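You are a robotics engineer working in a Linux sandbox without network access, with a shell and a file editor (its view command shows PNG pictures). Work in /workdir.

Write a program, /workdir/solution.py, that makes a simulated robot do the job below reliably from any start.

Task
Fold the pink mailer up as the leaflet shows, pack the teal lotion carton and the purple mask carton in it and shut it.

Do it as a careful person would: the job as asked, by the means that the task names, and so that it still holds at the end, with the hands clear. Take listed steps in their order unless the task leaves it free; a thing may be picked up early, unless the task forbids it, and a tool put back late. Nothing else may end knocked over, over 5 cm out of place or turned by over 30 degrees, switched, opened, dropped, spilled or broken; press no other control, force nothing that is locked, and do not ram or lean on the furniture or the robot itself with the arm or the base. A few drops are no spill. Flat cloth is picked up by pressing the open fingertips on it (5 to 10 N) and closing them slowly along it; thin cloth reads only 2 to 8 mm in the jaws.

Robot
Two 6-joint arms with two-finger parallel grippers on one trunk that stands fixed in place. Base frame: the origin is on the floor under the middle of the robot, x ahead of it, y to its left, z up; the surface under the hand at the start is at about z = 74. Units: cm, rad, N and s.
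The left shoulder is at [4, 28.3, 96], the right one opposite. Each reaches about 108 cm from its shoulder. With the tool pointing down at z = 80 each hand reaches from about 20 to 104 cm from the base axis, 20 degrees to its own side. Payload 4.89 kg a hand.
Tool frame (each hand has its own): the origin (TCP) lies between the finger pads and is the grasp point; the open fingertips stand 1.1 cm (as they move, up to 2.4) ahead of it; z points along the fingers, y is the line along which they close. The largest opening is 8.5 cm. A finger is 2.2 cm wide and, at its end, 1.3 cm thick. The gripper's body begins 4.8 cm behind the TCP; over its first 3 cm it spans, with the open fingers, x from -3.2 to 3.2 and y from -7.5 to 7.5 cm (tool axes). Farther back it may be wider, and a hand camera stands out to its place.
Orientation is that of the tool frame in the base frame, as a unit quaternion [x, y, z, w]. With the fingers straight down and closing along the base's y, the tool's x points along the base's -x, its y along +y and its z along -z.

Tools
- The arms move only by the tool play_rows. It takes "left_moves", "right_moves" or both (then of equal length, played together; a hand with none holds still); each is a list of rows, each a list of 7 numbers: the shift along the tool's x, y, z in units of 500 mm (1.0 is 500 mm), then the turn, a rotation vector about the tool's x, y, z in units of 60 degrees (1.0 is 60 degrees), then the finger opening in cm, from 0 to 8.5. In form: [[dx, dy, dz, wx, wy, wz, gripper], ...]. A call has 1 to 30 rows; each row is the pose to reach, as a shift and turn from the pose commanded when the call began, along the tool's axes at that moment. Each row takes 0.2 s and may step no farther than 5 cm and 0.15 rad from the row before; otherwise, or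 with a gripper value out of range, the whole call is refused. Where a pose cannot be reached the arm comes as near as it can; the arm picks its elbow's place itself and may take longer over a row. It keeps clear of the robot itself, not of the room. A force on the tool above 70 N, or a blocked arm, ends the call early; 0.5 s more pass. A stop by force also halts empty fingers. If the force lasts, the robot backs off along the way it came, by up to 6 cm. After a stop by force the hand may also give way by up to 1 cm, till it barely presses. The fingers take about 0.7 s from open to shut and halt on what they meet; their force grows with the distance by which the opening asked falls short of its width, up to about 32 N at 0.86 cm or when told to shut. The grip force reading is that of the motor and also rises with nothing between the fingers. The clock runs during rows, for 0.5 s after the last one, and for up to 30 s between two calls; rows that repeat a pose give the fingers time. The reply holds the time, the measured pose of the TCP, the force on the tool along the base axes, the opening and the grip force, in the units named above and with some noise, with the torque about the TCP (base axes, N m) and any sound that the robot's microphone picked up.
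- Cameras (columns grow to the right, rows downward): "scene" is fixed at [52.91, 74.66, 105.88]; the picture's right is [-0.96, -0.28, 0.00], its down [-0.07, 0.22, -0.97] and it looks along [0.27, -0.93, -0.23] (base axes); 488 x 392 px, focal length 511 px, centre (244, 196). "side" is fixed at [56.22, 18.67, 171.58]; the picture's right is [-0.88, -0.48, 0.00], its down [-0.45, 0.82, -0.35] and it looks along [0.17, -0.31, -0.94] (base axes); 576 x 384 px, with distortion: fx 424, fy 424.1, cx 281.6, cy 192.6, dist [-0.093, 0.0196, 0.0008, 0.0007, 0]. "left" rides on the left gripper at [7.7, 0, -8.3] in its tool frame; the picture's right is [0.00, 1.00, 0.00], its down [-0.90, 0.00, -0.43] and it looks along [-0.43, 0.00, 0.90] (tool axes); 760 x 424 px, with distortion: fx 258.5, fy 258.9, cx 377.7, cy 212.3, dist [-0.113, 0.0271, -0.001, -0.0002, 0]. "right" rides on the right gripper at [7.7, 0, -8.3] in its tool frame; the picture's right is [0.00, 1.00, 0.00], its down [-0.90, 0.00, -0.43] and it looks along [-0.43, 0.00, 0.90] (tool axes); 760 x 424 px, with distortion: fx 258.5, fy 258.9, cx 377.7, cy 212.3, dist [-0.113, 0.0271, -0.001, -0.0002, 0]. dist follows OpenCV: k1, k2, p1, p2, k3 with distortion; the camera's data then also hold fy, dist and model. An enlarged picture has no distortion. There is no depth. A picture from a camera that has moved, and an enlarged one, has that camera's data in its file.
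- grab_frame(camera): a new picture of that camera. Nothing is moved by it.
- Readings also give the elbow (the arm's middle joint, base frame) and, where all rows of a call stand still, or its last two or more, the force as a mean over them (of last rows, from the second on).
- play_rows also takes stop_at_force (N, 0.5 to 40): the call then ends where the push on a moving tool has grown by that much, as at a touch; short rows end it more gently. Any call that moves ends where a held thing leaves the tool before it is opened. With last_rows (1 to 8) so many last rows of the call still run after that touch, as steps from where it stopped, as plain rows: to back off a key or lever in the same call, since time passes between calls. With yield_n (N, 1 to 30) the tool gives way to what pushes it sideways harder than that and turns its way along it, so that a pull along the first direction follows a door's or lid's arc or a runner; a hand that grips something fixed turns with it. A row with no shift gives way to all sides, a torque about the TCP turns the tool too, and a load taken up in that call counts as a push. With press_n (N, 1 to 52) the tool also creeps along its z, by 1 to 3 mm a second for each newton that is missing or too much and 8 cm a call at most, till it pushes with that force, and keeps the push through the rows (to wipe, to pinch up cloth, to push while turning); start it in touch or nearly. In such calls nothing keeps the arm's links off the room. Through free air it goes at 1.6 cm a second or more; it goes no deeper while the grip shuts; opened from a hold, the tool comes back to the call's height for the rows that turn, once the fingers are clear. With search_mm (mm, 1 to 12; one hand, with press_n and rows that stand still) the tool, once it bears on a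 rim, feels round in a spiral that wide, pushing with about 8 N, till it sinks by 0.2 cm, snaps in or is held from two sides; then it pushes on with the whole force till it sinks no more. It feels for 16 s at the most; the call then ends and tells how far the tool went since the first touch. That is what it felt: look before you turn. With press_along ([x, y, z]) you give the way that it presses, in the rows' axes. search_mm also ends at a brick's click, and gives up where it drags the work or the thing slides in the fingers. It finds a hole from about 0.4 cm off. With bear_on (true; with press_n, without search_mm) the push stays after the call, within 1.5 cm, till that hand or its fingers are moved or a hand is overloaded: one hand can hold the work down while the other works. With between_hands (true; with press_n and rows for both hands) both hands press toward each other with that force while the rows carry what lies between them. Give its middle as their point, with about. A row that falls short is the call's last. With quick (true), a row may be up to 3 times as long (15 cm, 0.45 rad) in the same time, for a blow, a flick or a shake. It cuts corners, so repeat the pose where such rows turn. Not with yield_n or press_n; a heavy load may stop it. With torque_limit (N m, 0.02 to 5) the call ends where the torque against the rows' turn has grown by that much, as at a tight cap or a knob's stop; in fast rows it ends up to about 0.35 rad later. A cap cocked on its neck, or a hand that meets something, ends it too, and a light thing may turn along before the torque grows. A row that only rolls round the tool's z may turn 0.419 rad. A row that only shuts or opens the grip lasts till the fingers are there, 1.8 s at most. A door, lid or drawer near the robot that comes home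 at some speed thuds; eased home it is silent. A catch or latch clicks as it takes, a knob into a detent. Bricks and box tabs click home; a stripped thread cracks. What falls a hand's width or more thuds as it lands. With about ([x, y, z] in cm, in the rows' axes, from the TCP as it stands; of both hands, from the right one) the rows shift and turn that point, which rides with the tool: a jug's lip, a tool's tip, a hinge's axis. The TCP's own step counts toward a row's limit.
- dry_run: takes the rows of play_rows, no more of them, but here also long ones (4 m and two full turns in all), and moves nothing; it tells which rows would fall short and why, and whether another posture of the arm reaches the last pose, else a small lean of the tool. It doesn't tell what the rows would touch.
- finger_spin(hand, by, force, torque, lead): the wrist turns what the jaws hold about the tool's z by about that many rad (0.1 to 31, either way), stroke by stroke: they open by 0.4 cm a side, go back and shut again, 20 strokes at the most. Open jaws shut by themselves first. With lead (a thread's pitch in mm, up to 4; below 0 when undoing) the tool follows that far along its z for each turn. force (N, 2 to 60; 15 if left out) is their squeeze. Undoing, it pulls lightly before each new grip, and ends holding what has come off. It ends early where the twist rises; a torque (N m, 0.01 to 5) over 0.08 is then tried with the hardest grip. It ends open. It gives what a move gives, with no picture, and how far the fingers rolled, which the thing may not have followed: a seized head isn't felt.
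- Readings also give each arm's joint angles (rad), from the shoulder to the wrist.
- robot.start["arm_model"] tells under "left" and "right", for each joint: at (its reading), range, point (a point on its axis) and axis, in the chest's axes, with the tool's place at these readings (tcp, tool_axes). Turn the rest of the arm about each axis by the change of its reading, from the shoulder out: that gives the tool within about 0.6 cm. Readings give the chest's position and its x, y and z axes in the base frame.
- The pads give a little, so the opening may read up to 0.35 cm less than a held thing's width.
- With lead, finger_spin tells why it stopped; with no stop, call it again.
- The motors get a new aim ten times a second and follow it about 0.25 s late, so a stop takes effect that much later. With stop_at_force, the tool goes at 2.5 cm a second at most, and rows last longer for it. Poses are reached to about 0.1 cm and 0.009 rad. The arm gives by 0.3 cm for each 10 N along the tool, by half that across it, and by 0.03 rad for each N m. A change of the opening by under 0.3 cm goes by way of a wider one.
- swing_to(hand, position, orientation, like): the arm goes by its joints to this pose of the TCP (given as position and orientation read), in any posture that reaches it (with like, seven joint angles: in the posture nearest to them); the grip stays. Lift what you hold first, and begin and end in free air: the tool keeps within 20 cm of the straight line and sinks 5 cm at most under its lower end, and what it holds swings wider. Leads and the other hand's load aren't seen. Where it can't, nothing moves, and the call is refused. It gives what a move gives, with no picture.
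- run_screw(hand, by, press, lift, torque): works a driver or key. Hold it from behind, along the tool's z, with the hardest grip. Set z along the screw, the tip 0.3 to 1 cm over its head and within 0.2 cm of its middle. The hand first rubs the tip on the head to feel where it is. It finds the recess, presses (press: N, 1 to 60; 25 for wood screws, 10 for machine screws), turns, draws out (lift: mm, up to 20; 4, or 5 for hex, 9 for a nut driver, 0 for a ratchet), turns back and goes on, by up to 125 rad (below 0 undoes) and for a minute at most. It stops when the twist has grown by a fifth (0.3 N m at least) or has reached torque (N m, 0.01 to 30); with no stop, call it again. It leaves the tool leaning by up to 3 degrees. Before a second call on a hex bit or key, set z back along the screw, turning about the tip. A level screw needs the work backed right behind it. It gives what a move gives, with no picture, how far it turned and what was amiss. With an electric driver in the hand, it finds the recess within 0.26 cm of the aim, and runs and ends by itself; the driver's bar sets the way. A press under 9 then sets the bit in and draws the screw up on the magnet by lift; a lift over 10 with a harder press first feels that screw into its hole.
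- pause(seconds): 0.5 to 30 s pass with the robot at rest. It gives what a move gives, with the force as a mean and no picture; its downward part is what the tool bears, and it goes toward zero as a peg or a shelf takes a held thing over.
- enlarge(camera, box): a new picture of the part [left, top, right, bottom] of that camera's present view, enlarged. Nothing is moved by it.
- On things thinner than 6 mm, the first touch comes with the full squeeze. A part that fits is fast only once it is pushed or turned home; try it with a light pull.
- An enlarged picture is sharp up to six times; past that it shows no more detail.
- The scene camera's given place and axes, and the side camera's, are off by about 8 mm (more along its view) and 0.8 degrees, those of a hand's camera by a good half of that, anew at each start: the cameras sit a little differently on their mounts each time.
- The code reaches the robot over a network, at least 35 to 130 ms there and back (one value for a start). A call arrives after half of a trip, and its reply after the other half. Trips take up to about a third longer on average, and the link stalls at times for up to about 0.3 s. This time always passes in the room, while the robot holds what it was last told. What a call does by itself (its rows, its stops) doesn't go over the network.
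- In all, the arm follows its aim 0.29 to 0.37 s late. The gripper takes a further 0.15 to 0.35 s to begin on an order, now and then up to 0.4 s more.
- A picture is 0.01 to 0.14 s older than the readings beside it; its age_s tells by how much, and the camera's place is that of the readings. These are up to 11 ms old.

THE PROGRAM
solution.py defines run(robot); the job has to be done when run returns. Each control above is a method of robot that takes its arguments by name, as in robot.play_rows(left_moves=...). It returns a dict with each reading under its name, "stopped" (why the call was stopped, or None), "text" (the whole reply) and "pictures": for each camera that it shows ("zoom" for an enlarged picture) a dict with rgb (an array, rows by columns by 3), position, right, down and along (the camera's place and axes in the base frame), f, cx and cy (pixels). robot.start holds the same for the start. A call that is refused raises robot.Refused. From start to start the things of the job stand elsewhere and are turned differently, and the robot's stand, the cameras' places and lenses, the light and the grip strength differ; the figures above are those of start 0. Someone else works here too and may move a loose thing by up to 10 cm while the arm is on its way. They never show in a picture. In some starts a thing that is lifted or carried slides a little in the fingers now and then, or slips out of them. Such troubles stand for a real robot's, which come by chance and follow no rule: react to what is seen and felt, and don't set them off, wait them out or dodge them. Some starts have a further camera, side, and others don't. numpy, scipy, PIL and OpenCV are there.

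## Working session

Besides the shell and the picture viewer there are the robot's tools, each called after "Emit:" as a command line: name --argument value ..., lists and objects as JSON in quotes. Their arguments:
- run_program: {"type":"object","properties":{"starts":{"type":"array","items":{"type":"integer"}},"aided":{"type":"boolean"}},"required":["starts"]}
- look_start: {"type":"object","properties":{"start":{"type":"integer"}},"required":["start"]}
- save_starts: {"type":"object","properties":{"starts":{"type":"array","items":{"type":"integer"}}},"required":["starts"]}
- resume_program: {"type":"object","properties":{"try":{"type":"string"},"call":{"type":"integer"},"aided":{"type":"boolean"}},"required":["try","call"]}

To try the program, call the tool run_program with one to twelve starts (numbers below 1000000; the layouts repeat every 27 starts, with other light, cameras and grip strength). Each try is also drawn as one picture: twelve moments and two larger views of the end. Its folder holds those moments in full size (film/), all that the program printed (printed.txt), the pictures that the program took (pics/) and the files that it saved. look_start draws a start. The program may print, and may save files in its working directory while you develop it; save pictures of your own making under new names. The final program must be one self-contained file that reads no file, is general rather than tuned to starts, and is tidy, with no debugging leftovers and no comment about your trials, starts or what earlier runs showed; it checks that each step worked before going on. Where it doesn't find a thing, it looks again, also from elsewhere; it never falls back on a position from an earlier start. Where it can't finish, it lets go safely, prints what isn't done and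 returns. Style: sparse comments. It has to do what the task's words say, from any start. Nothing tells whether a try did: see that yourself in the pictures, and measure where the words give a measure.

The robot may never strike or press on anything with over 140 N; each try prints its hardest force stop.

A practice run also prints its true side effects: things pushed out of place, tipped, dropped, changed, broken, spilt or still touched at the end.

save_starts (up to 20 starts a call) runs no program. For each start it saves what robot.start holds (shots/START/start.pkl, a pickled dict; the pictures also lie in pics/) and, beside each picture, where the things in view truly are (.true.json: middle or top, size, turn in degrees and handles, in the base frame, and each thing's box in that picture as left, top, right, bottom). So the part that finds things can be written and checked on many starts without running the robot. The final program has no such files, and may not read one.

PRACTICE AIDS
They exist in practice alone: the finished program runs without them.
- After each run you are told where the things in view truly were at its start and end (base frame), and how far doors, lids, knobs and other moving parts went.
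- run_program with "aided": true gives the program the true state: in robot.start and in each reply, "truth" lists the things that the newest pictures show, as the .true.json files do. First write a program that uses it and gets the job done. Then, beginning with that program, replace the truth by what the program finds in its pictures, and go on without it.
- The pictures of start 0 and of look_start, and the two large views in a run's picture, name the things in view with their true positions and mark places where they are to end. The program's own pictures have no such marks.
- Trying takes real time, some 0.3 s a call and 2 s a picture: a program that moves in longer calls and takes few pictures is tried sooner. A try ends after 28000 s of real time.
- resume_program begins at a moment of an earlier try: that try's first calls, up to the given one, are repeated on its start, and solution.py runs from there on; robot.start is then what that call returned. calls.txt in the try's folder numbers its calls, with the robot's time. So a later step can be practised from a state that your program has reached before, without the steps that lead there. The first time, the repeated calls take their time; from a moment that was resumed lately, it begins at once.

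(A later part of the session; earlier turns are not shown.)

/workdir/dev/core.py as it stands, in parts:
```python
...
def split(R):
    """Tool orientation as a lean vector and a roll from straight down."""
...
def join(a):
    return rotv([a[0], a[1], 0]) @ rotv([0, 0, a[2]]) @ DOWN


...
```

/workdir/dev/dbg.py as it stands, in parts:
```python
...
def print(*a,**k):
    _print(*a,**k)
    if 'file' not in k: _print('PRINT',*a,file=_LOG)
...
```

Emit:
run_program --starts '[0,4,13,17,18,22]' --aided true

```text
start 0: the program crashed; ended at 212 s after 95 calls; force stops 0; side effects: none; picture: runs/055_start0/film.png
truly, at the start (base frame, cm): pink mailer middle [77.7, -6.1, 74.3], turned -59.0 degrees; teal lotion carton middle [76.9, 20.4, 74.9], turned -165.0 degrees; pink mailer inside top [78.0, -5.9, 74.4], turned -59.0 degrees; purple mask carton middle [69.4, -35.1, 74.9], turned -21.0 degrees; pink mailer left inner wall middle [68.1, 9.8, 74.1], turned to 0.0 degrees (shut 90.0, open 0.0); pink mailer left wall top middle [69.8, 6.9, 74.1], turned to 0.1 degrees (shut 90.0, open 0.0); pink mailer right front ear middle [76.4, -19.5, 74.4], turned to -0.0 degrees (shut 90.0, open 0.0); pink mailer left outer wall middle [71.5, 4.0, 74.1], turned to 0.7 degrees (shut 90.0, open 0.0); pink mailer front wall middle [70.7, -10.4, 74.3], turned to 0.0 degrees (shut 90.0, open 0.0); pink mailer left front ear middle [65.2, -1.1, 74.2], turned to 0.9 degrees (shut 90.0, open 0.0); pink mailer left back ear middle [79.0, 7.2, 74.2], turned to 0.9 degrees (shut 90.0, open 0.0); teal colour bowl middle [70.3, -53.0, 76.6], turned 20.0 degrees; pink mailer right outer wall middle [83.9, -16.3, 74.4], turned to -0.6 degrees (shut 90.0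, open 0.0); pink mailer right wall top middle [85.6, -19.2, 74.4], turned to -0.2 degrees (shut 90.0, open 0.0); pink mailer right inner wall middle [87.3, -22.0, 74.4], turned to -0.1 degrees (shut 90.0, open 0.0); clamp bar middle [78.0, 44.8, 75.4], turned 0.0 degrees
truly, at the end (base frame, cm): pink mailer middle [77.2, -4.5, 74.1], turned -74.0 degrees; teal lotion carton middle [82.1, 22.4, 74.9], turned -160.0 degrees; pink mailer inside top [77.5, -4.4, 74.3], turned -74.0 degrees; purple mask carton middle [69.4, -35.1, 74.9], turned -21.0 degrees; pink mailer right front ear middle [72.4, -17.0, 74.2], turned to 0.0 degrees (shut 90.0, open 0.0); pink mailer left inner wall middle [72.0, 13.4, 74.2], turned to 0.1 degrees (shut 90.0, open 0.0); pink mailer left wall top middle [72.9, 10.2, 74.2], turned to 0.1 degrees (shut 90.0, open 0.0); pink mailer front wall middle [69.3, -6.7, 74.2], turned to 0.1 degrees (shut 90.0, open 0.0); pink mailer left front ear middle [66.4, 3.6, 74.2], turned to 0.7 degrees (shut 90.0, open 0.0); pink mailer left outer wall middle [73.9, 7.0, 74.2], turned to 0.0 degrees (shut 90.0, open 0.0); pink mailer right wall top middle [81.4, -19.2, 74.2], turned to -0.1 degrees (shut 90.0, open 0.0); pink mailer right outer wall middle [80.5, -15.9, 74.2], turned to 0.0 degrees (shut 90.0, open 0.0); pink mailer right inner wall middle [82.3, -22.3, 74.2], turned to 0.0 degrees (shut 90.0, open 0.0); clamp bar middle [78.0, 44.8, 75.4], turned 0.0 degrees; teal colour bowl middle [70.3, -53.0, 76.6], turned 20.0 degrees; pink mailer left back ear middle [81.9, 8.1, 74.2], turned to 1.3 degrees (shut 90.0, open 0.0)
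truly, parts that move: pink mailer left inner wall turns from 90 (shut) to 0 (open) degrees: 0 at the start, 0 to 0.2 on the way, 0.1 at the end; pink mailer left wall top turns from 90 (shut) to 0 (open) degrees: 0.1 at the start, 0 to 0.7 on the way, 0.1 at the end; pink mailer right front ear turns from 90 (shut) to 0 (open) degrees: -0 at the start, -0 to -0 on the way, 0 at the end; pink mailer left outer wall turns from 90 (shut) to 0 (open) degrees: 0.7 at the start, 0 to 0.9 on the way, 0 at the end; pink mailer front wall turns from 90 (shut) to 0 (open) degrees: 0 at the start, 0 to 0.1 on the way, 0.1 at the end; pink mailer left front ear turns from 90 (shut) to 0 (open) degrees: 0.9 at the start, 0.7 to 0.9 on the way, 0.7 at the end; pink mailer left back ear turns from 90 (shut) to 0 (open) degrees: 0.9 at the start, 0.9 to 1.7 on the way, 1.3 at the end; pink mailer right outer wall turns from 90 (shut) to 0 (open) degrees: -0.6 at the start, -2.1 to 0.1 on the way, 0 at the end
caught

start 4: the program crashed; ended at 157 s after 70 calls; force stops 1, the hardest at 70 N; side effects: none; picture: runs/055_start4/film.png
truly, at the start (base frame, cm): pink mailer middle [73.4, -2.7, 74.2], turned -25.0 degrees; teal lotion carton middle [73.1, 35.2, 74.9], turned -97.0 degrees; pink mailer inside top [73.6, -2.4, 74.4], turned -25.0 degrees; purple mask carton middle [79.9, -31.2, 74.9], turned 82.0 degrees; pink mailer left lid wing middle [71.4, 16.2, 74.3], turned to -0.0 degrees (shut 90.0, open 0.0); pink mailer left back ear middle [67.2, 9.2, 74.3], turned to -0.0 degrees (shut 90.0, open 0.0); pink mailer left inner wall middle [56.7, 5.2, 74.3], turned to 0.0 degrees (shut 90.0, open 0.0); pink mailer left wall top middle [59.6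, 3.8, 74.2], turned to 0.1 degrees (shut 90.0, open 0.0); pink mailer left outer wall middle [62.7, 2.4, 74.2], turned to 0.1 degrees (shut 90.0, open 0.0); pink mailer lid middle [80.4, 12.0, 74.3], turned to -0.5 degrees (shut 90.0, open 0.0); pink mailer back wall middle [77.0, 4.7, 74.3], turned to -1.1 degrees (shut 90.0, open 0.0); pink mailer front wall middle [69.9, -10.1, 74.2], turned to 1.1 degrees (shut 90.0, open 0.0); pink mailer tuck flap middle [83.7, 18.9, 74.2], turned to 0.0 degrees (shut 90.0, open 0.0); pink mailer left front ear middle [60.3, -5.4, 74.2], turned to 0.2 degrees (shut 90.0, open 0.0); clamp bar middle [73.0, 44.8, 75.4], turned 0.0 degrees; pink mailer right front ear middle [79.7, -14.6, 74.2], turned to 0.2 degrees (shut 90.0, open 0.0)
truly, at the end (base frame, cm): pink mailer middle [82.0, -16.2, 74.2], turned 14.0 degrees; teal lotion carton middle [73.1, 35.2, 74.9], turned -97.0 degrees; pink mailer inside top [81.9, -15.8, 74.3], turned 14.0 degrees; purple mask carton middle [80.6, -35.6, 74.9], turned 84.0 degrees; pink mailer left inner wall middle [64.0, -20.8, 74.2], turned to 0.2 degrees (shut 90.0, open 0.0); pink mailer left wall top middle [67.2, -20.0, 74.1], turned to 0.0 degrees (shut 90.0, open 0.0); pink mailer left outer wall middle [70.5, -19.1, 74.2], turned to -0.0 degrees (shut 90.0, open 0.0); pink mailer left front ear middle [73.6, -26.6, 74.2], turned to 0.6 degrees (shut 90.0, open 0.0); pink mailer left back ear middle [69.6, -11.0, 74.3], turned to 0.6 degrees (shut 90.0, open 0.0); clamp bar middle [73.0, 44.8, 75.4], turned 0.0 degrees; pink mailer tuck flap middle [76.1, 7.0, 75.0], turned to 0.7 degrees (shut 90.0, open 0.0); clamp bar middle [73.0, 49.0, 75.4], turned 0.0 degrees; pink mailer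 left lid wing middle [68.4, -2.9, 74.6], turned to -0.0 degrees (shut 90.0, open 0.0); teal colour bowl middle [65.3, -53.0, 76.6], turned 20.0 degrees; bar rest middle [73.0, 49.0, 74.5], turned 0.0 degrees; clamp bar middle [73.0, 53.2, 75.4], turned 0.0 degrees
truly, parts that move: pink mailer left lid wing turns from 90 (shut) to 0 (open) degrees: -0 at the start, -0 to -0 on the way, -0 at the end; pink mailer left back ear turns from 90 (shut) to 0 (open) degrees: -0 at the start, -0 to 0.6 on the way, 0.6 at the end; pink mailer left inner wall turns from 90 (shut) to 0 (open) degrees: 0 at the start, 0 to 0.2 on the way, 0.2 at the end; pink mailer left wall top turns from 90 (shut) to 0 (open) degrees: 0.1 at the start, 0 to 0.1 on the way, 0 at the end; pink mailer left outer wall turns from 90 (shut) to 0 (open) degrees: 0.1 at the start, -0.5 to 0.5 on the way, -0 at the end; pink mailer lid turns from 90 (shut) to 0 (open) degrees: -0.5 at the start, -0.5 to 5.7 on the way, 0.7 at the end; pink mailer back wall turns from 90 (shut) to 0 (open) degrees: -1.1 at the start, -1.4 to 9.2 on the way, 2 at the end; pink mailer front wall turns from 90 (shut) to 0 (open) degrees: 1.1 at the start, 0 to 1.4 on the way, 0.2 at the end
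caught

start 13: the program crashed; ended at 208 s after 101 calls; force stops 1, the hardest at 78 N; side effects: none; picture: runs/055_start13/film.png
truly, at the start (base frame, cm): pink mailer middle [77.7, 0.1, 74.2], turned -127.0 degrees; teal lotion carton middle [69.3, 29.1, 74.9], turned -63.0 degrees; pink mailer inside top [78.0, -0.1, 74.4], turned -127.0 degrees; purple mask carton middle [77.3, -27.7, 74.9], turned -30.0 degrees; pink mailer left front ear middle [77.7, 13.6, 74.2], turned to -0.0 degrees (shut 90.0, open 0.0); clamp bar middle [73.0, 54.8, 75.4], turned 0.0 degrees; teal colour bowl middle [65.3, -43.0, 76.6], turned 20.0 degrees; tint tray middle [67.5, -69.0, 76.6], turned -90.0 degrees; pink mailer front wall middle [71.1, 5.1, 74.2], turned to 0.1 degrees (shut 90.0, open 0.0); clamp bar middle [73.0, 59.0, 75.4], turned 0.0 degrees; bar rest middle [73.0, 59.0, 74.5], turned 0.0 degrees; pink mailer left wall top middle [86.9, 12.3, 74.2], turned to 0.2 degrees (shut 90.0, open 0.0); pink mailer left inner wall middle [88.9, 14.9, 74.2], turned to 0.4 degrees (shut 90.0, open 0.0); pink mailer left outer wall middle [84.8, 9.6, 74.2], turned to -0.7 degrees (shut 90.0, open 0.0)
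truly, at the end (base frame, cm): pink mailer middle [76.6, 0.2, 74.2], turned -136.0 degrees; teal lotion carton middle [69.3, 29.1, 74.9], turned -63.0 degrees; pink mailer inside top [76.9, 0.0, 74.3], turned -136.0 degrees; purple mask carton middle [77.3, -27.7, 74.9], turned -30.0 degrees; pink mailer right inner wall middle [63.3, -12.7, 74.3], turned to 0.1 degrees (shut 90.0, open 0.0); pink mailer right wall top middle [65.6, -10.4, 74.2], turned to 0.1 degrees (shut 90.0, open 0.0); teal colour bowl middle [65.3, -43.0, 76.6], turned 20.0 degrees; pink mailer right outer wall middle [68.1, -8.1, 74.2], turned to 0.2 degrees (shut 90.0, open 0.0); pink mailer right back ear middle [74.5, -13.0, 74.3], turned to 1.2 degrees (shut 90.0, open 0.0); pink mailer right front ear middle [63.3, -1.5, 74.2], turned to 0.5 degrees (shut 90.0, open 0.0); pink mailer right lid wing middle [80.8, -18.3, 74.4], turned to 0.5 degrees (shut 90.0, open 0.0); pink mailer front wall middle [70.9, 6.1, 74.2], turned to 0.3 degrees (shut 90.0, open 0.0); pink mailer left front ear middle [78.7, 13.5, 74.2], turned to 0.3 degrees (shut 90.0, open 0.0); clamp bar middle [73.0, 54.8, 75.4], turned 0.0 degrees; pink colour bowl middle [82.3, -44.0, 76.6], turned -20.0 degrees; pink mailer back wall middle [82.3, -5.7, 74.2], turned to 0.3 degrees (shut 90.0, open 0.0)
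truly, parts that move: pink mailer left front ear turns from 90 (shut) to 0 (open) degrees: -0 at the start, -0 to 0.4 on the way, 0.3 at the end; pink mailer front wall turns from 90 (shut) to 0 (open) degrees: 0.1 at the start, -0.3 to 0.3 on the way, 0.3 at the end; pink mailer left wall top turns from 90 (shut) to 0 (open) degrees: 0.2 at the start, 0 to 0.7 on the way, 0 at the end; pink mailer left inner wall turns from 90 (shut) to 0 (open) degrees: 0.4 at the start, 0.3 to 0.5 on the way, 0.3 at the end; pink mailer left outer wall turns from 90 (shut) to 0 (open) degrees: -0.7 at the start, -0.7 to 0.2 on the way, 0.2 at the end; pink mailer right inner wall turns from 90 (shut) to 0 (open) degrees: 0.1 at the start, 0 to 0.3 on the way, 0.1 at the end; pink mailer right wall top turns from 90 (shut) to 0 (open) degrees: 0.2 at the start, -0.3 to 0.3 on the way, 0.1 at the end; pink mailer right outer wall turns from 90 (shut) to 0 (open) degrees: -0.2 at the start, -0.4 to 0.5 on the way, 0.2 at the end
caught

start 17: the program crashed; ended at 191 s after 91 calls; force stops 0; side effects: none; picture: runs/055_start17/film.png
truly, at the start (base frame, cm): pink mailer middle [79.0, 14.4, 74.3], turned -81.0 degrees; teal lotion carton middle [70.0, 39.8, 74.9], turned -93.0 degrees; pink mailer inside top [79.4, 14.5, 74.4], turned -81.0 degrees; purple mask carton middle [67.3, -12.7, 74.9], turned -46.0 degrees; pink mailer left inner wall middle [76.1, 32.8, 74.3], turned to -0.0 degrees (shut 90.0, open 0.0); pink mailer left front ear middle [69.4, 23.8, 74.2], turned to -0.0 degrees (shut 90.0, open 0.0); pink mailer left wall top middle [76.6, 29.5, 74.3], turned to -0.1 degrees (shut 90.0, open 0.0); clamp bar middle [78.0, 59.8,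 75.4], turned 0.0 degrees; pink mailer right front ear middle [72.6, 2.5, 74.2], turned to 0.1 degrees (shut 90.0, open 0.0); pink mailer left outer wall middle [77.1, 26.2, 74.3], turned to -0.4 degrees (shut 90.0, open 0.0); clamp bar middle [78.0, 64.0, 75.4], turned 0.0 degrees; bar rest middle [78.0, 64.0, 74.5], turned 0.0 degrees; clamp bar middle [78.0, 68.2, 75.4], turned 0.0 degrees; pink mailer front wall middle [70.9, 13.1, 74.2], turned to 0.0 degrees (shut 90.0, open 0.0); pink mailer right inner wall middle [81.8, -4.0, 74.2], turned to -0.0 degrees (shut 90.0, open 0.0); pink mailer right wall top middle [81.3, -0.7, 74.2], turned to -0.0 degrees (shut 90.0, open 0.0)
truly, at the end (base frame, cm): pink mailer middle [75.7, 6.9, 74.3], turned -57.0 degrees; teal lotion carton middle [68.8, 40.6, 74.9], turned -105.0 degrees; pink mailer inside top [76.0, 7.2, 74.5], turned -57.0 degrees; purple mask carton middle [67.3, -12.7, 74.9], turned -46.0 degrees; pink mailer left inner wall middle [65.7, 22.6, 74.6], turned to 0.6 degrees (shut 90.0, open 0.0); pink mailer left wall top middle [67.5, 19.8, 74.5], turned to 0.5 degrees (shut 90.0, open 0.0); pink mailer left outer wall middle [69.3, 17.0, 74.4], turned to 0.2 degrees (shut 90.0, open 0.0); pink mailer left front ear middle [63.1, 11.7, 74.3], turned to 0.2 degrees (shut 90.0, open 0.0); teal colour bowl middle [70.3, -38.0, 76.6], turned 20.0 degrees; pink mailer left back ear middle [76.7, 20.3, 74.5], turned to 0.6 degrees (shut 90.0, open 0.0); pink mailer right front ear middle [74.7, -6.4, 74.2], turned to 0.3 degrees (shut 90.0, open 0.0); pink mailer front wall middle [68.8, 2.5, 74.3], turned to 0.0 degrees (shut 90.0, open 0.0); pink mailer left lid wing middle [84.0, 24.1, 74.5], turned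 to 0.5 degrees (shut 90.0, open 0.0); pink mailer right outer wall middle [82.1, -3.1, 74.3], turned to -0.2 degrees (shut 90.0, open 0.0); pink mailer right wall top middle [83.9, -5.9, 74.2], turned to 0.3 degrees (shut 90.0, open 0.0); pink mailer right inner wall middle [85.7, -8.7, 74.2], turned to 0.4 degrees (shut 90.0, open 0.0)
truly, parts that move: pink mailer left inner wall turns from 90 (shut) to 0 (open) degrees: -0 at the start, -0 to 0.9 on the way, 0.6 at the end; pink mailer left front ear turns from 90 (shut) to 0 (open) degrees: -0 at the start, -0 to 0.3 on the way, 0.2 at the end; pink mailer left wall top turns from 90 (shut) to 0 (open) degrees: -0.1 at the start, -0.1 to 0.6 on the way, 0.5 at the end; pink mailer right front ear turns from 90 (shut) to 0 (open) degrees: 0.1 at the start, 0.1 to 0.3 on the way, 0.3 at the end; pink mailer left outer wall turns from 90 (shut) to 0 (open) degrees: -0.4 at the start, -1.8 to 0.3 on the way, 0.2 at the end; pink mailer front wall turns from 90 (shut) to 0 (open) degrees: 0 at the start, 0 to 0 on the way, 0 at the end; pink mailer right inner wall turns from 90 (shut) to 0 (open) degrees: -0 at the start, -0 to 0.6 on the way, 0.4 at the end; pink mailer right wall top turns from 90 (shut) to 0 (open) degrees: -0 at the start, -0 to 0.4 on the way, 0.3 at the end
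caught

start 18: the program crashed; ended at 203 s after 97 calls; force stops 0; side effects: none; picture: runs/055_start18/film.png
truly, at the start (base frame, cm): pink mailer middle [79.7, -14.8, 74.3], turned -17.0 degrees; teal lotion carton middle [72.8, 18.6, 74.9], turned -29.0 degrees; pink mailer inside top [79.8, -14.4, 74.4], turned -17.0 degrees; purple mask carton middle [70.1, -33.6, 74.9], turned -5.0 degrees; pink mailer left lid wing middle [75.0, 3.6, 74.5], turned to -0.0 degrees (shut 90.0, open 0.0); pink mailer left inner wall middle [61.9, -9.4, 74.3], turned to -0.0 degrees (shut 90.0, open 0.0); pink mailer left back ear middle [71.8, -4.0, 74.4], turned to -0.0 degrees (shut 90.0, open 0.0); pink mailer left wall top middle [65.1, -10.4, 74.3], turned to -0.0 degrees (shut 90.0, open 0.0); teal colour bowl middle [65.3, -48.0, 76.6], turned 20.0 degrees; pink mailer left front ear middle [67.1, -19.4, 74.2], turned to 0.0 degrees (shut 90.0, open 0.0); pink mailer left outer wall middle [68.3, -11.4, 74.3], turned to -0.0 degrees (shut 90.0, open 0.0); pink mailer front wall middle [77.3, -22.6, 74.2], turned to 0.6 degrees (shut 90.0, open 0.0); pink mailer lid middle [84.4, 0.7, 74.5], turned to -0.0 degrees (shut 90.0, open 0.0); pink mailer tuck flap middle [86.7, 8.0, 74.5], turned to -0.0 degrees (shut 90.0, open 0.0); pink mailer back wall middle [82.1, -7.0, 74.4], turned to -0.4 degrees (shut 90.0, open 0.0); pink colour bowl middle [82.3, -49.0, 76.6], turned -20.0 degrees
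truly, at the end (base frame, cm): pink mailer middle [75.3, -8.7, 74.2], turned -38.0 degrees; teal lotion carton middle [72.8, 18.6, 74.9], turned -29.0 degrees; pink mailer inside top [75.5, -8.4, 74.4], turned -38.0 degrees; purple mask carton middle [70.1, -33.6, 74.9], turned -5.0 degrees; pink mailer left front ear middle [61.8, -8.5, 74.2], turned to 0.9 degrees (shut 90.0, open 0.0); pink mailer front wall middle [70.3, -15.2, 74.2], turned to 1.2 degrees (shut 90.0, open 0.0); teal colour bowl middle [65.3, -48.0, 76.6], turned 20.0 degrees; pink mailer left inner wall middle [60.6, 2.6, 74.2], turned to -0.0 degrees (shut 90.0, open 0.0); pink mailer right front ear middle [78.8, -21.7, 74.2], turned to 1.2 degrees (shut 90.0, open 0.0); pink mailer left outer wall middle [65.8, -1.5, 74.2], turned to 0.0 degrees (shut 90.0, open 0.0); pink mailer left wall top middle [63.2, 0.6, 74.2], turned to -0.1 degrees (shut 90.0, open 0.0); pink mailer left back ear middle [71.7, 4.2, 74.3], turned to -0.0 degrees (shut 90.0, open 0.0); pink mailer left lid wing middle [77.3, 10.2, 74.2], turned to 0.1 degrees (shut 90.0, open 0.0); clamp bar middle [73.0, 49.8, 75.4], turned 0.0 degrees; pink mailer right outer wall middle [84.7, -16.0, 74.2], turned to -0.0 degrees (shut 90.0, open 0.0); clamp bar middle [73.0, 54.0, 75.4], turned 0.0 degrees
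truly, parts that move: pink mailer left lid wing turns from 90 (shut) to 0 (open) degrees: -0 at the start, -0 to 0.1 on the way, 0.1 at the end; pink mailer left inner wall turns from 90 (shut) to 0 (open) degrees: -0 at the start, -0 to -0 on the way, -0 at the end; pink mailer left back ear turns from 90 (shut) to 0 (open) degrees: -0 at the start, -0 to -0 on the way, -0 at the end; pink mailer left wall top turns from 90 (shut) to 0 (open) degrees: -0 at the start, -0.1 to -0 on the way, -0.1 at the end; pink mailer left front ear turns from 90 (shut) to 0 (open) degrees: 0 at the start, 0 to 1.1 on the way, 0.9 at the end; pink mailer left outer wall turns from 90 (shut) to 0 (open) degrees: -0 at the start, -0 to 0.2 on the way, 0 at the end; pink mailer front wall turns from 90 (shut) to 0 (open) degrees: 0.6 at the start, 0.6 to 1.4 on the way, 1.2 at the end; pink mailer lid turns from 90 (shut) to 0 (open) degrees: -0 at the start, -0.8 to 1.7 on the way, -0.5 at the end
caught

start 22: the program crashed; ended at 167 s after 83 calls; force stops 1, the hardest at 70 N; side effects: none; picture: runs/055_start22/film.png
truly, at the start (base frame, cm): pink mailer middle [75.5, 1.2, 74.2], turned -69.0 degrees; teal lotion carton middle [72.1, 31.4, 74.9], turned 124.0 degrees; pink mailer inside top [75.9, 1.3, 74.4], turned -69.0 degrees; purple mask carton middle [84.4, -27.0, 74.9], turned 89.0 degrees; pink mailer left inner wall middle [69.0, 18.6, 74.1], turned to -0.0 degrees (shut 90.0, open 0.0); pink mailer right front ear middle [71.7, -11.7, 74.4], turned to -0.0 degrees (shut 90.0, open 0.0); pink mailer left wall top middle [70.1, 15.5, 74.1], turned to 0.0 degrees (shut 90.0, open 0.0); clamp bar middle [73.0, 44.8, 75.4], turned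 0.0 degrees; pink mailer left front ear middle [64.2, 8.4, 74.2], turned to 0.7 degrees (shut 90.0, open 0.0); pink mailer left outer wall middle [71.3, 12.3, 74.1], turned to 0.7 degrees (shut 90.0, open 0.0); clamp bar middle [73.0, 49.0, 75.4], turned 0.0 degrees; pink mailer front wall middle [67.9, -1.7, 74.2], turned to -0.0 degrees (shut 90.0, open 0.0); bar rest middle [73.0, 49.0, 74.5], turned 0.0 degrees; pink mailer right wall top middle [80.9, -13.2, 74.3], turned to -0.0 degrees (shut 90.0, open 0.0); pink mailer right inner wall middle [82.0, -16.2, 74.2], turned to -0.0 degrees (shut 90.0, open 0.0); pink mailer right outer wall middle [79.7, -10.0, 74.3], turned to -1.3 degrees (shut 90.0, open 0.0)
truly, at the end (base frame, cm): pink mailer middle [85.6, -6.5, 74.3], turned -61.0 degrees; teal lotion carton middle [72.1, 31.4, 74.9], turned 124.0 degrees; pink mailer inside top [86.0, -6.3, 74.4], turned -61.0 degrees; purple mask carton middle [84.5, -28.2, 74.9], turned 89.0 degrees; clamp bar middle [73.0, 44.8, 75.4], turned 0.0 degrees; teal colour bowl middle [65.3, -53.0, 76.6], turned 20.0 degrees; pink mailer left inner wall middle [76.6, 9.7, 74.2], turned to 0.1 degrees (shut 90.0, open 0.0); clamp bar middle [73.0, 49.0, 75.4], turned 0.0 degrees; pink mailer front wall middle [78.5, -10.5, 74.3], turned to 0.2 degrees (shut 90.0, open 0.0); bar rest middle [73.0, 49.0, 74.5], turned 0.0 degrees; pink mailer right front ear middle [83.8, -19.8, 74.4], turned to 0.5 degrees (shut 90.0, open 0.0); pink mailer left wall top middle [78.2, 6.9, 74.2], turned to 0.1 degrees (shut 90.0, open 0.0); pink mailer left front ear middle [73.4, -1.0, 74.2], turned to 0.9 degrees (shut 90.0, open 0.0); clamp bar middle [73.0, 53.2, 75.4], turned 0.0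 degrees; pink mailer left outer wall middle [79.8, 3.9, 74.2], turned to 0.7 degrees (shut 90.0, open 0.0)
truly, parts that move: pink mailer left inner wall turns from 90 (shut) to 0 (open) degrees: -0 at the start, -0 to 0.4 on the way, 0.1 at the end; pink mailer right front ear turns from 90 (shut) to 0 (open) degrees: -0 at the start, -0 to 0.5 on the way, 0.5 at the end; pink mailer left wall top turns from 90 (shut) to 0 (open) degrees: 0 at the start, -0.3 to 0.5 on the way, 0.1 at the end; pink mailer left front ear turns from 90 (shut) to 0 (open) degrees: 0.7 at the start, 0.7 to 0.9 on the way, 0.9 at the end; pink mailer left outer wall turns from 90 (shut) to 0 (open) degrees: 0.7 at the start, -1.1 to 0.8 on the way, 0.7 at the end; pink mailer front wall turns from 90 (shut) to 0 (open) degrees: -0 at the start, -1 to 0.3 on the way, 0.2 at the end; pink mailer right wall top turns from 90 (shut) to 0 (open) degrees: -0 at the start, -0.5 to 1.2 on the way, -0.3 at the end; pink mailer right inner wall turns from 90 (shut) to 0 (open) degrees: -0 at the start, -0.3 to 0.8 on the way, 0.6 at the end
caught
```

```bash
cd /workdir; for s in 0 4 13 17 18 22; do echo == $s; grep -h "TIP\|LEAF\|NOTE" runs/055_start$s/log.txt | python3 -c "
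import sys
for l in sys.stdin:
    l=' '.join(l.split())
    if l.startswith('TIP'):
        p=l[4:].split(' | '); k=sorted(set([1,len(p)//3,2*len(p)//3,len(p)-2,len(p)-1])); print('  TIP',len(p),' | '.join(p[i] for i in k if 0<=i<len(p)))
    else: print(l[:110])
"; done
```

```text
== 0
LEAF True [0.88] [100.24 -0.56] -88.5 [-3. 3.5]
LEAF True [1.03] [93.97 -0.48] -89.6 [-2.9 3.8]
LEAF True [0.99] [90.75 -0.46] -90.1 [-2.7 3.8]
NOTE tip e1.3 P[-2.96 -1.75 0.24] v24 holder left
  TIP 10 2.0 19,0 H5,52 z0.0 [69.2 ] | 3.2 17,1 H1,52 z-0.0 [70.4 ] | 5.0 19,3 H3,51 z-0.1 [72.1 ] | 6.2 20,3 H4,51 z-0.1 [73.2 ] | W 10,5 H3,51 [73.6 ]
LEAF True [0.98] [95.65 -2.21] -81.7 [-3.6 5.2]
NOTE tip e5 P[-3.99 -5.13 0.24] v17 holder left
  TIP 10 2.6 -0,0 H-11,53 z0.0 [76.7 T14] | 4.4 19,6 H0,52 z0.2 [77.1 L7 T14] | 5.9 35,14 H16,52 z0.4 [78.0 L13 T8] | 6.5 35,15 H14,51 z0.3 [78.4 L14 T6]! | W 32,14 H14,51 [78.5 L13 T6]
LEAF True [0.78] [99.81 -3.02] -75.2 [-5.1 4.7]
NOTE tip e1.3 P[-6.05 -1.31 0.24] v17 holder left
  TIP 3 2.0 33,2 H20,48 z-0.0 [79.0 T26]! | W 20,3 H17,50 [79.1 T26]
LEAF True [0.81] [99.27 -2.45] -73.0 [-4.5 4.9]
== 4
LEAF True [0.84] [92.63 -15.95] -88.8 [-6.5 3.2]
LEAF True [0.91] [90.90 -16.20] -86.7 [-6.2 4.6]
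NOTE tip e1.3 P[-6.3 -1.54 0.24] v24 holder left
  TIP 10 2.0 23,4 H11,52 z-0.0 [74.2 B3 rt11 ri-8 rw-9] | 3.2 23,7 H11,51 z-0.1 [74.9 B5 L4 rt19 ri-16 rw-16] | 5.0 27,9 H12,51 z-0.1 [76.0 B8 L5 rt24 ri-22 rw-23] | 6.2 28,8 H12,51 z-0.1 [76.7 B9 L6 rt25 ri-23 rw-26] | W 9,4 H7,52 [77.7 B7 L5 rt18 ri-17 rw-21]
LEAF True [0.84] [97.41 -18.53] -76.3 [-6.7 4.8]
NOTE tip e5 P[-6.41 -5.04 0.24] v22 holder left
  TIP 2 1.4 7,2 H5,51 z0.3 [80.5 rt11 ri-11 rw-5]! | W 0,0 H-1,6 [81.8 rt9 ri-10 rw-5]
LEAF True [0.87] [100.59 -19.26] -75.2 [-5.9 5.3]
NOTE tip e1.3 P[-6.84 -1.39 0.24] v17 holder left
NOTE a move was stopped: out of reach
LEAF True [0.86] [99.24 -18.38] -75.5 [-6.1 5.4]
== 13
LEAF True [0.86] [97.28 9.89] -89.9 [16.1 5.1]
LEAF True [1.02] [92.93 8.76] -91.8 [16.1 5.1]
LEAF True [1.02] [91.55 8.33] -93.2 [16.2 5.3]
NOTE tip e1.3 P[16.45 -1.63 0.24] v24 holder right
  TIP 15 2.0 25,2 H7,49 z-0.0 [72.1 ] | 3.8 40,3 H24,50 z-0.0 [73.2 ] | 5.3 41,5 H25,50 z-0.1 [74.7 ] | 6.2 43,6 H25,49 z-0.1 [76.1 ] | W 23,9 H20,50 [76.1 ]
LEAF True [0.94] [97.09 8.32] -104.4 [16.4 5.1]
NOTE tip e5 P[17.1 -5. 0.24] v17 holder right
  TIP 6 2.0 19,4 H5,49 z-0.0 [75.9 ] | 2.6 26,4 H10,50 z-0.0 [76.4 ] | 3.5 49,5 H16,49 z0.0 [76.6 ] | W 44,5 H15,51 [76.6 ]
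LEAF True [1.06] [99.08 7.50] -110.7 [16.6 5.3]
NOTE tip e1.3 P[16.53 -1.3 0.24] v17 holder right
  TIP 8 1.7 41,3 H10,50 z0.0 [76.1 T4] | 2.0 50,3 H13,50 z0.0 [76.1 T10] | 2.9 44,23 H23,50 z-0.0 [76.3 T14] | 3.2 4,3 H0,10 z0.3 [76.6 T14]! | W 5,2 H0,9 [76.6 T12]
LEAF True [1.02] [100.00 6.36] -108.2 [16.7 5.8]
== 17
LEAF True [0.88] [95.20 -0.27] -102.6 [-13.7 7.7]
LEAF True [0.93] [90.97 -0.05] -101.9 [-13.8 7.7]
NOTE tip e1.3 P[-14.07 -1.4 0.24] v22 holder left
  TIP 14 2.0 16,0 H2,50 z0.0 [75.0 ] | 3.8 33,3 H21,49 z0.0 [75.6 ] | 5.3 39,3 H23,51 z0.0 [76.4 ] | 6.2 39,4 H23,50 z0.0 [77.1 ] | W 30,7 H19,51 [77.3 ]
LEAF True [0.92] [94.83 -0.96] -89.9 [-13.9 7.7]
NOTE tip e5 P[-13.97 -5.3 0.24] v17 holder left
  TIP 9 2.0 18,1 H6,50 z-0.0 [76.4 ] | 3.2 29,3 H17,51 z0.1 [76.9 ] | 4.4 39,6 H24,49 z0.1 [77.7 ] | 4.7 33,6 H24,49 z0.1 [77.7 ]! | W 24,8 H22,50 [77.6 ]
LEAF True [0.93] [97.08 -0.17] -80.4 [-14. 7.6]
NOTE tip e1.3 P[-13.58 -1.34 0.24] v17 holder left
  TIP 4 2.0 10,2 H5,50 z0.0 [76.8 ] | 2.6 4,3 H4,50 z0.0 [76.8 ]! | W 3,3 H7,50 [76.9 ]
LEAF True [0.92] [97.40 -0.14] -76.0 [-14.1 7.6]
== 18
LEAF True [0.89] [98.66 -3.23] -87.8 [15.5 2.4]
LEAF True [0.96] [91.76 -3.10] -86.1 [15.1 2.2]
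LEAF True [0.97] [89.81 -2.78] -86.7 [15.4 2.6]
NOTE tip e1.3 P[15.15 -1.68 0.24] v17 holder right
  TIP 15 2.0 23,3 H5,49 z0.0 [72.0 ri5] | 3.8 39,6 H23,49 z0.0 [72.9 ri5] | 5.3 39,10 H22,49 z0.0 [74.1 ri6] | 6.2 39,12 H21,50 z-0.0 [74.9 ri7] | W 38,12 H22,50 [75.1 ri6]
LEAF True [0.96] [94.14 -3.01] -99.5 [15.7 2.9]
NOTE tip e5 P[16.04 -5.08 0.24] v17 holder right
  TIP 4 2.0 20,5 H3,50 z-0.0 [75.0 rt6] | 2.6 20,6 H6,51 z-0.0 [75.4 rt6]! | W 21,7 H7,50 [75.6 rt7]
LEAF True [0.97] [95.32 -3.57] -104.9 [15.2 3.4]
NOTE tip e1.3 P[15.32 -1.42 0.24] v17 holder right
  TIP 3 2.0 16,3 H5,50 z0.0 [75.9 ri3]! | W 12,3 H6,50 [75.9 ri3]
LEAF True [0.89] [96.06 -3.82] -108.5 [15.2 3.5]
== 22
LEAF True [0.92] [99.74 -1.94] -99.1 [-5.7 6.6]
LEAF True [1.01] [98.14 -0.47] -96.0 [-5.7 6.4]
LEAF True [0.98] [94.45 -0.38] -96.5 [-5.5 6.4]
NOTE tip e1.3 P[-5.24 -1.56 0.24] v24 holder left
  TIP 7 2.6 -0,-0 H-12,51 z-0.0 [78.6 lbe3] | 3.8 -0,0 H-12,51 z-0.0 [78.7 lbe3] | 5.6 22,0 H6,50 z-0.0 [79.4 lbe3] | 6.2 28,1 H13,50 z0.0 [79.6 lbe3]! | W 21,2 H13,50 [79.7 lbe3]
LEAF True [1.01] [102.68 -0.69] -96.4 [-4.7 6. ]
NOTE tip e5 P[-4.63 -5.23 0.24] v17 holder left
  TIP 1 W 0,0 H-4,9 [85.9 ]
LEAF True [0.97] [106.16 -4.07] -86.8 [-4.9 6.4]
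NOTE tip e1.3 P[-5.15 -1.38 0.24] v17 holder left
NOTE a move was stopped: out of reach
LEAF True [0.98] [106.16 -4.25] -86.6 [-4.8 6.3]
```

```bash
cd /workdir && K=8 ./wl.sh 054_start18 054_start13 | cut -c1-420 | head -40; grep -n "push_off" runs/054_start18/log.txt | head -60 | awk 'NR%5==1' | cut -c1-200
```

```text
== 054_start18
   tour@2#1 slide@23#10 pull_free@38#16
t38 L[89 -2 -87] M[70 -15] ryaw 71 [15.7  2.2]
   stand_by@42#18
t42 L[89 -3 -86] M[70 -15] ryaw 71 [15.3  2.3]
   slide@46#21 pull_free@59#27
t59 L[87 -2 -87] M[68 -15] ryaw 71 [15.8  2.4]
   pinch@67#32 pull_free@203#50 !in row 4 (right hand): the held thing left the tool; the com let_go@207#52 pull_free@210#54 stand_by@213#55
   PULL 17 t68 86.2 0/0 m68.3 | t71 87.1 7/-10 m68.6 | t73 87.6 19/-23 m69.1 | t76 87.8 23/-26 m69.3 | t114 87.8 24/-25 m69.4 | t139 87.8 24/-25 m69.4 | t164 87.8 24/-25 m69.4 | t202 87.8 24/-25 m69.5
t213 L[87 -2 -90] M[69 -15] ryaw 76 [15.7  3.8]
   pull_free@218#58
t218 L[87 -2 -90] M[69 -14] ryaw 76 [15.9  3.6]
   pinch@225#63 pull_free@712#142 !in row 4 (right hand): the held thing left the tool; the com let_go@716#144 pull_free@719#146 stand_by@722#147
   PULL 78 t226 85.5 1/0 m68.7 | t263 87.8 22/-23 m69.8 | t300 88.4 23/-28 m70.2 | t360 89.0 23/-29 m70.8 | t408 89.6 22/-27 m71.6 | t456 90.1 25/-29 m72.0 | t572 90.3 24/-30 m72.0 | t711 90.3 23/-24 m72.1
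t722 L[90 -2 -92] M[71 -15] ryaw 80 [15.8  3.7]
   slide@727#150 pull_free@740#156
t740 L[88 -2 -93] M[69 -15] ryaw 81 [15.8  3.7]
   pinch@748#161 pull_free@876#199 !in row 1 (left hand): the held thing left the tool; the comm let_go@881#201 pull_free@884#203 stand_by@887#204
   PULL 37 t749 85.1 1/-0 m68.7 | t756 87.1 19/-25 m69.3 | t785 87.3 23/-22 m69.8 | t826 87.8 18/-23 m70.8 | t832 88.4 21/-26 m71.3 | t839 88.8 21/-26 m71.7 | t857 89.1 19/-23 m72.6 | t876 89.5 6/-7 m75.4
t887 L[89 -1 -87] M[74 -19] ryaw 89 [15.8  5.8]
   slide@891#207 pull_free@906#213
t906 L[83 -1 -85] M[69 -20] ryaw 90 [15.9  5.6]
   pinch@913#218 pull_free@1369#273 !in row 4 (right hand): the held thing left the tool; the com let_go@1373#275 pull_free@1376#277 stand_by@1380#278
   PULL 54 t915 82.5 1/-0 m68.9 | t935 84.5 25/-29 m69.5 | t1013 84.7 25/-26 m69.7 | t1079 84.9 24/-25 m69.7 | t1146 85.0 27/-28 m69.8 | t1223 85.2 27/-28 m69.9 | t1301 85.3 25/-25 m69.9 | t1368 85.3 25/-25 m69.9
t1380 L[83 -1 -86] M[69 -20] ryaw 90 [15.9  6. ]
   pull_free@1384#281
t1384 L[84 -1 -85] M[69 -20] ryaw 90 [16.   5.7]
   pinch@1391#286 pull_free@1595#311 let_go@1596#312 pull_free@1599#314 stand_by@1603#315
   PULL 24 t1393 82.9 1/0 m69.2 | t1397 84.7 14/-16 m69.7 | t1400 85.1 24/-27 m70.1 | t1416 85.2 26/-27 m70.2 | t1466 85.2 26/-26 m70.2 | t1504 85.2 26/-26 m70.2 | t1542 85.2 25/-26 m70.2 | t1592 85.2 25/-25 m70.2
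t1603 L[84 -1 -86] M[69 -20] ryaw 90 [15.8  6. ]
   pull_free@1608#318
t1608 L[84 -1 -86] M[69 -20] ryaw 90 [15.9  5.8]
   pinch@1615#323
   PULL 8 t1616 83.1 0/0 m69.4 | t1618 83.7 0/0 m69.4 | t1619 84.4 2/-3 m69.4 | t1620 84.8 12/-14 m69.8 | t1622 85.0 17/-20 m70.0 | t1623 85.2 21/-24 m70.1 | t1624 85.2 23/-26 m70.2 | t1625 85.3 26/-29 m70.3
== 054_start13
   tour@3#1 slide@23#10 pull_free@39#16
t39 L[87 6 -100] M[66 -1] ryaw -36 [16.1  5.3]
   stand_by@43#18
t43 L[87 6 -100] M[66 -1] ryaw -35 [16.1  5.4]
   slide@47#21 pull_free@60#27
38:#33 t68 push_off:941 r[ 86.2 -16.7  77.1] lF[ 0. -1.  5.]g0.39 rF[ 0. -0.  0.]g8.52 | [68.3, -15.0, 74.3] -15 t1 lo=-2 rt=1 ri=3 li=5   
43:#38 t75 push_off:941 r[ 87.8 -17.3  77.3] lF[22. -6.  4.]g0.41 rF[-26.   5.   5.]g8.69 | [69.2, -14.8, 74.3] -14 t1 ri=3 li=3   
48:#43 t126 push_off:940  lF[24. -7.  2.]g0.41 rF[-25.   6.   7.]g8.61 | [69.4, -14.7, 74.2] -14 t1 ri=3 li=3   
53:#48 t189 push_off:940  lF[24. -7.  1.]g0.41 rF[-25.   6.   9.]g8.61 | [69.5, -14.7, 74.2] -14 t1 ri=3 li=2   
75:#67 t230 push_off:941 r[ 87.1 -16.4  77.4] lF[13. -3.  7.]g0.44 rF[-17.   3.   3.]g8.62 | [69.2, -14.6, 74.2] -14 t1 rt=1 ri=2 li=3   
80:#72 t237 push_off:941 r[ 87.7 -16.6  77.4] lF[23. -7.  6.]g0.44 rF[-29.   8.   7.]g8.69 | [69.7, -14.5, 74.2] -13 t1 ri=2 li=2   
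85:#77 t266 push_off:941 r[ 87.9 -16.6  77.5] lF[22. -8.  6.]g0.44 rF[-24.   7.   6.]g8.69 | [69.9, -14.6, 74.2] -13 t1 ri=2 li=2   
90:#82 t295 push_off:941 r[ 88.3 -16.7  77.5] lF[22. -8.  5.]g0.44 rF[-26.   6.   7.]g8.69 | [70.1, -14.6, 74.2] -13 t1 ri=2 li=2   
95:#87 t313 push_off:940  lF[23. -9.  5.]g0.44 rF[-26.   7.   7.]g8.69 | [70.3, -14.7, 74.2] -13 t1 ri=2 li=2   
100:#92 t331 push_off:941 r[ 88.6 -16.8  77.5] lF[23. -8.  4.]g0.44 rF[-28.   7.   6.]g8.64 | [70.5, -14.7, 74.2] -13 t1 ri=2 li=1   
105:#97 t360 push_off:941 r[ 89.  -16.9  77.5] lF[23. -7.  3.]g0.44 rF[-29.   5.  10.]g8.64 | [70.8, -14.9, 74.2] -13 t1 ri=2   
110:#102 t389 push_off:941 r[ 89.2 -16.9  77.6] lF[20. -7.  3.]g0.41 rF[-25.   8.  11.]g8.64 | [71.2, -15.0, 74.2] -12 t0 rt=1 ri=2   
```

```bash
cd /workdir && for s in 13 17 18 23 4; do echo == $s; grep -h "PULL\|LEAF\|NOTE" runs/052_start$s/log.txt | tr -s ' ' | cut -c1-330 | head -12; done; grep -h "PULL\|LEAF" runs/051_start17/log.txt | tr -s ' ' | cut -c1-250 | head -10
```

```text
== 13
 LEAF True [0.86] [97.28 9.89] -90.0 [16.2 5.1]
 LEAF True [1.01] [97.37 9.80] -88.8 [16.3 4.7]
 PULL d16 s-1 a[ 6. -9.] 0.60 A-8,49 B12 [77.9,-0.4,-126] | 2.40 A9,48 B32 [79.0,-0.1,-127] | 3.55 A14,48 B39 [79.7,0.1,-127] | 4.40 A15,50 B41 [80.1,0.2,-127] | 5.59 A13,48 B39 [80.8,0.5,-127]
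 LEAF True [0.98] [101.39 9.95] -94.4 [16.9 5. ]
 PULL d-2 s19 a[12. -0.] -0.37 A-7,49 B14 [80.4,0.1,-126] | 0.95 A11,47 B34 [81.5,0.2,-126] | 2.08 A15,48 B38 [82.5,0.2,-126] | 3.03 A16,47 B39 [83.4,0.2,-125] | 3.71 A16,48 B40 [83.9,0.1,-125] | 4.37 A15,49 B42 [84.5,0.0,-124] | 5.71 A15,49 B38 [85.5,-0.5,-123]
 LEAF True [1.03] [105.64 10.92] -91.2 [16.7 5.8]
 PULL d16 s1 a[-6. -8.] 0.11 A-5,48 B14 [85.8,-0.4,-122] | 0.28 A-2,48 B43 [85.9,-0.5,-122] | 0.28 A-1,49 B46 [85.9,-0.5,-122] | 0.29 A-0,49 B46 [85.9,-0.5,-122] | 0.29 A-0,49 B46 [85.9,-0.5,-122]
 LEAF True [1.1] [105.80 10.84] -88.6 [16.7 5.1]
== 17
 LEAF True [0.88] [95.21 -0.27] -102.6 [-13.7 7.8]
 LEAF True [0.9] [95.22 -0.42] -102.4 [-13.9 7.7]
 PULL d5 s-19 a[-6. -0.] 0.28 A-6,48 B11 [79.2,14.5,-81] | 1.51 A9,47 B33 [80.1,14.5,-82] | 2.35 A14,48 B39 [81.0,14.4,-82] | 3.24 A15,48 B39 [81.8,14.4,-82] | 4.13 A15,48 B38 [82.6,14.3,-82] | 5.06 A15,48 B38 [83.5,14.2,-83]
 LEAF True [0.89] [99.20 -0.58] -103.0 [-13.9 7.6]
 PULL d-16 s3 a[-0. -9.] 0.11 A-7,50 B13 [83.1,14.2,-81] | 1.70 A11,47 B35 [84.0,13.7,-80] | 2.54 A18,48 B42 [84.3,13.6,-80] | 3.04 A22,49 B43 [84.5,13.5,-80] | 3.37 A25,48 B44 [84.6,13.5,-80] | 3.70 A26,48 B45 [84.6,13.5,-80] | 4.00 A28,49 B45 [84.7,13.4,-80] | 4.31 A28,50 B45 [84.7,13.4,-80] | 4.71 A27,50 B43 [84.8,13.3,-80]!
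 LEAF True [0.89] [102.97 -1.57] -95.2 [-14.6 7.4]
 PULL d4 s-19 a[-6. -0.] 0.65 A-5,48 B9 [85.1,13.4,-79] | 2.24 A13,48 B31 [86.3,13.4,-80] | 3.46 A20,48 B36 [87.4,13.4,-81] | 4.66 A22,48 B35 [88.5,13.3,-81]
 LEAF True [0.84] [106.28 -1.33] -94.3 [-14.5 7.3]
 PULL d-18 s5 a[ 6. -8.] 0.44 A-6,49 B12 [87.9,13.2,-77] | 0.96 A4,48 B24 [88.2,13.1,-77]!
 LEAF True [0.85] [107.28 -1.15] -93.0 [-14.7 7. ]
== 18
 LEAF True [0.89] [98.66 -3.22] -87.8 [15.2 2.4]
 LEAF True [0.99] [98.55 -3.66] -85.6 [14.3 2. ]
 PULL d16 s-3 a[-5. 18.] 0.85 A-11,50 B9 [80.0,-14.8,-16] | 2.92 A6,48 B31 [81.2,-15.0,-15] | 4.80 A11,48 B35 [81.9,-15.2,-15]
 LEAF True [0.94] [102.15 -3.35] -93.3 [14.8 1.7]
 PULL d-4 s19 a[-6. -8.] -1.23 A-6,48 B16 [81.6,-15.0,-15] | 0.03 A11,47 B34 [82.7,-15.0,-14] | 0.89 A16,48 B39 [83.5,-15.1,-14] | 1.06 A20,47 B44 [83.7,-15.1,-15] | 1.19 A21,48 B45 [83.7,-15.1,-15] | 1.47 A21,49 B44 [83.9,-15.1,-15] | 1.78 A21,49 B44 [84.2,-15.1,-15] | 2.38 A21,49 B41 [84.7,-15.1,-15] | 3.21 A21,49 B40 [85.5,-1
 LEAF True [0.94] [103.87 -3.44] -87.3 [14.5 2.2]
 PULL d15 s-1 a[-6. 8.] 0.30 A-8,48 B11 [85.2,-15.0,-15] | 1.33 A7,47 B27 [85.9,-14.9,-14]!
 LEAF True [0.92] [104.45 -2.86] -88.7 [14.8 2.3]
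 PULL d-4 s19 a[-0. -8.] -1.02 A-7,48 B16 [85.5,-14.9,-14] | 0.27 A10,48 B33 [86.6,-14.9,-14] | 0.99 A14,48 B40 [87.3,-14.9,-14] | 1.19 A15,48 B45 [87.4,-14.9,-14] | 1.19 A15,48 B46 [87.4,-14.9,-14] | 1.19 A15,47 B46 [87.5,-14.9,-14]
 LEAF True [0.98] [105.19 -2.85] -86.4 [14.9 2.7]
== 23
 LEAF True [0.8] [101.76 8.00] -90.1 [-0.8 1.4]
 LEAF True [1.09] [102.46 7.33] -89.7 [-3.5 0.2]
 PULL d15 s-19 a[-0. -8.] -0.09 A-5,49 B11 [81.6,21.1,-141] | 0.31 A-1,49 B18 [82.2,21.2,-142]!
 LEAF True [0.93] [103.93 7.08] -87.6 [-7.9 1. ]
 PULL d-11 s3 a[19. -0.] 0.61 A-8,50 B9 [84.2,23.0,-146] | 0.94 A-1,48 B44 [84.6,23.0,-147] | 1.06 A2,48 B45 [84.8,23.1,-146] | 1.23 A2,49 B45 [85.1,23.1,-146] | 1.49 A3,49 B45 [85.5,23.0,-147] | 1.62 A5,48 B52 [85.6,23.0,-147]!
 LEAF True [0.86] [105.59 6.50] -85.9 [-8.7 2. ]
 PULL d10 s-19 a[6. 0.] 0.40 A-2,47 B11 [88.5,25.6,-156] | 1.84 A13,47 B33 [89.2,25.7,-156] | 1.86 A13,49 B46 [89.2,25.8,-156] | 1.86 A11,49 B46 [89.2,25.8,-156] | 1.86 A9,49 B46 [89.2,25.8,-156]
 LEAF True [0.78] [105.72 5.42] -86.3 [-9.5 3.2]
 PULL d-6 s-3 a[19. -0.] 0.21 A-5,49 B11 [89.5,26.1,-158] | 0.81 A2,48 B43 [90.2,25.9,-159] | 0.87 A3,47 B46 [90.3,25.9,-159] | 0.88 A3,47 B46 [90.3,25.9,-159] | 0.88 A3,47 B45 [90.3,25.9,-159]
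 NOTE a move was stopped: out of reach
 LEAF True [0.89] [105.86 4.53] -86.9 [-9.7 3.1]
== 4
 LEAF True [0.84] [92.63 -15.94] -88.7 [-6.8 3.2]
 LEAF True [0.89] [93.17 -16.51] -88.0 [-6.5 4.3]
 LEAF True [0.9] [93.28 -16.71] -88.8 [-6. 5.3]
 PULL d13 s-19 a[-6. 8.] -0.50 A-7,49 B15 [77.2,-10.8,0] | 1.01 A12,47 B34 [78.3,-10.7,0] | 1.97 A16,47 B40 [79.2,-10.5,-1] | 2.13 A18,48 B44 [79.3,-10.5,-1] | 2.19 A21,48 B45 [79.4,-10.5,-1] | 2.22 A21,48 B46 [79.4,-10.5,-1] | 2.25 A22,48 B46 [79.4,-10.5,-1]
 LEAF True [0.87] [94.59 -16.59] -89.9 [-5.6 5.3]
 PULL d-16 s11 a[-6. -8.] -0.31 A-8,49 B14 [78.6,-10.9,0] | 1.19 A11,47 B33 [79.6,-11.2,1] | 2.18 A17,47 B39 [80.4,-11.5,2] | 2.36 A17,48 B44 [80.5,-11.5,2] | 2.47 A19,48 B46 [80.6,-11.5,2] | 2.51 A20,48 B46 [80.6,-11.5,2] | 2.54 A20,48 B46 [80.6,-11.5,2]
 LEAF True [0.88] [95.78 -17.00] -88.7 [-5.9 5.4]
 PULL d13 s-19 a[-6. 8.] -0.07 A-7,48 B14 [79.8,-11.1,0] | 1.35 A11,47 B34 [80.9,-11.0,0] | 2.23 A16,48 B40 [81.7,-10.8,0] | 2.40 A19,48 B45 [81.8,-10.8,-1] | 2.46 A20,48 B46 [81.8,-10.8,-1] | 2.47 A21,48 B46 [81.9,-10.8,-1]
 LEAF True [0.95] [97.01 -16.98] -89.8 [-5.8 5.3]
 PULL d-16 s11 a[-6. -9.] -0.22 A-9,48 B13 [81.0,-11.1,0] | 1.33 A10,47 B33 [82.1,-11.4,1] | 2.41 A16,48 B39 [83.0,-11.7,2] | 2.58 A18,47 B44 [83.1,-11.8,2] | 2.67 A19,48 B46 [83.1,-11.8,2] | 2.72 A20,49 B45 [83.2,-11.8,2] | 2.74 A20,49 B45 [83.2,-11.8,2]
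 LEAF True [0.91] [98.77 -17.67] -89.1 [-6.3 5. ]
 LEAF True [0.87] [95.20 -0.27] -102.6 [-13.8 7.8]
 LEAF True [0.89] [95.20 -0.45] -102.4 [-13.9 7.7]
 LEAF True [0.89] [85.15 0.82] -99.3 [-13.8 7.7]
 LEAF True [0.9] [83.91 1.00] -98.8 [-13.8 7.7]
 LEAF True [1.0] [84.31 1.05] -98.5 [-13.7 7.6]
 PULL s-14 0.46 A18 B21,4 [67.3,14.7,-77] | 0.50 A23 B25,5 [67.3,14.7,-77] | 0.54 A24 B25,5 [67.3,14.7,-77] | 0.57 A23 B25,5 [67.3,14.7,-77] | 0.62 A23 B25,5 [67.3,14.7,-77] | 0.65 A23 B25,5 [67.3,14.7,-77]
 LEAF True [1.0] [84.63 1.00] -97.8 [-13.8 7.5]
 PULL s-3 0.26 A14 B18,3 [67.2,14.5,-77] | 0.49 A23 B24,6 [67.3,14.6,-77]
 PULL s-19 0.38 A10 B12,2 [67.4,14.8,-77] | 0.53 A23 B25,5 [67.5,14.9,-77]
 PULL s-3 0.55 A8 B11,3 [67.3,14.6,-77] | 0.75 A23 B24,6 [67.4,14.6,-77]
```

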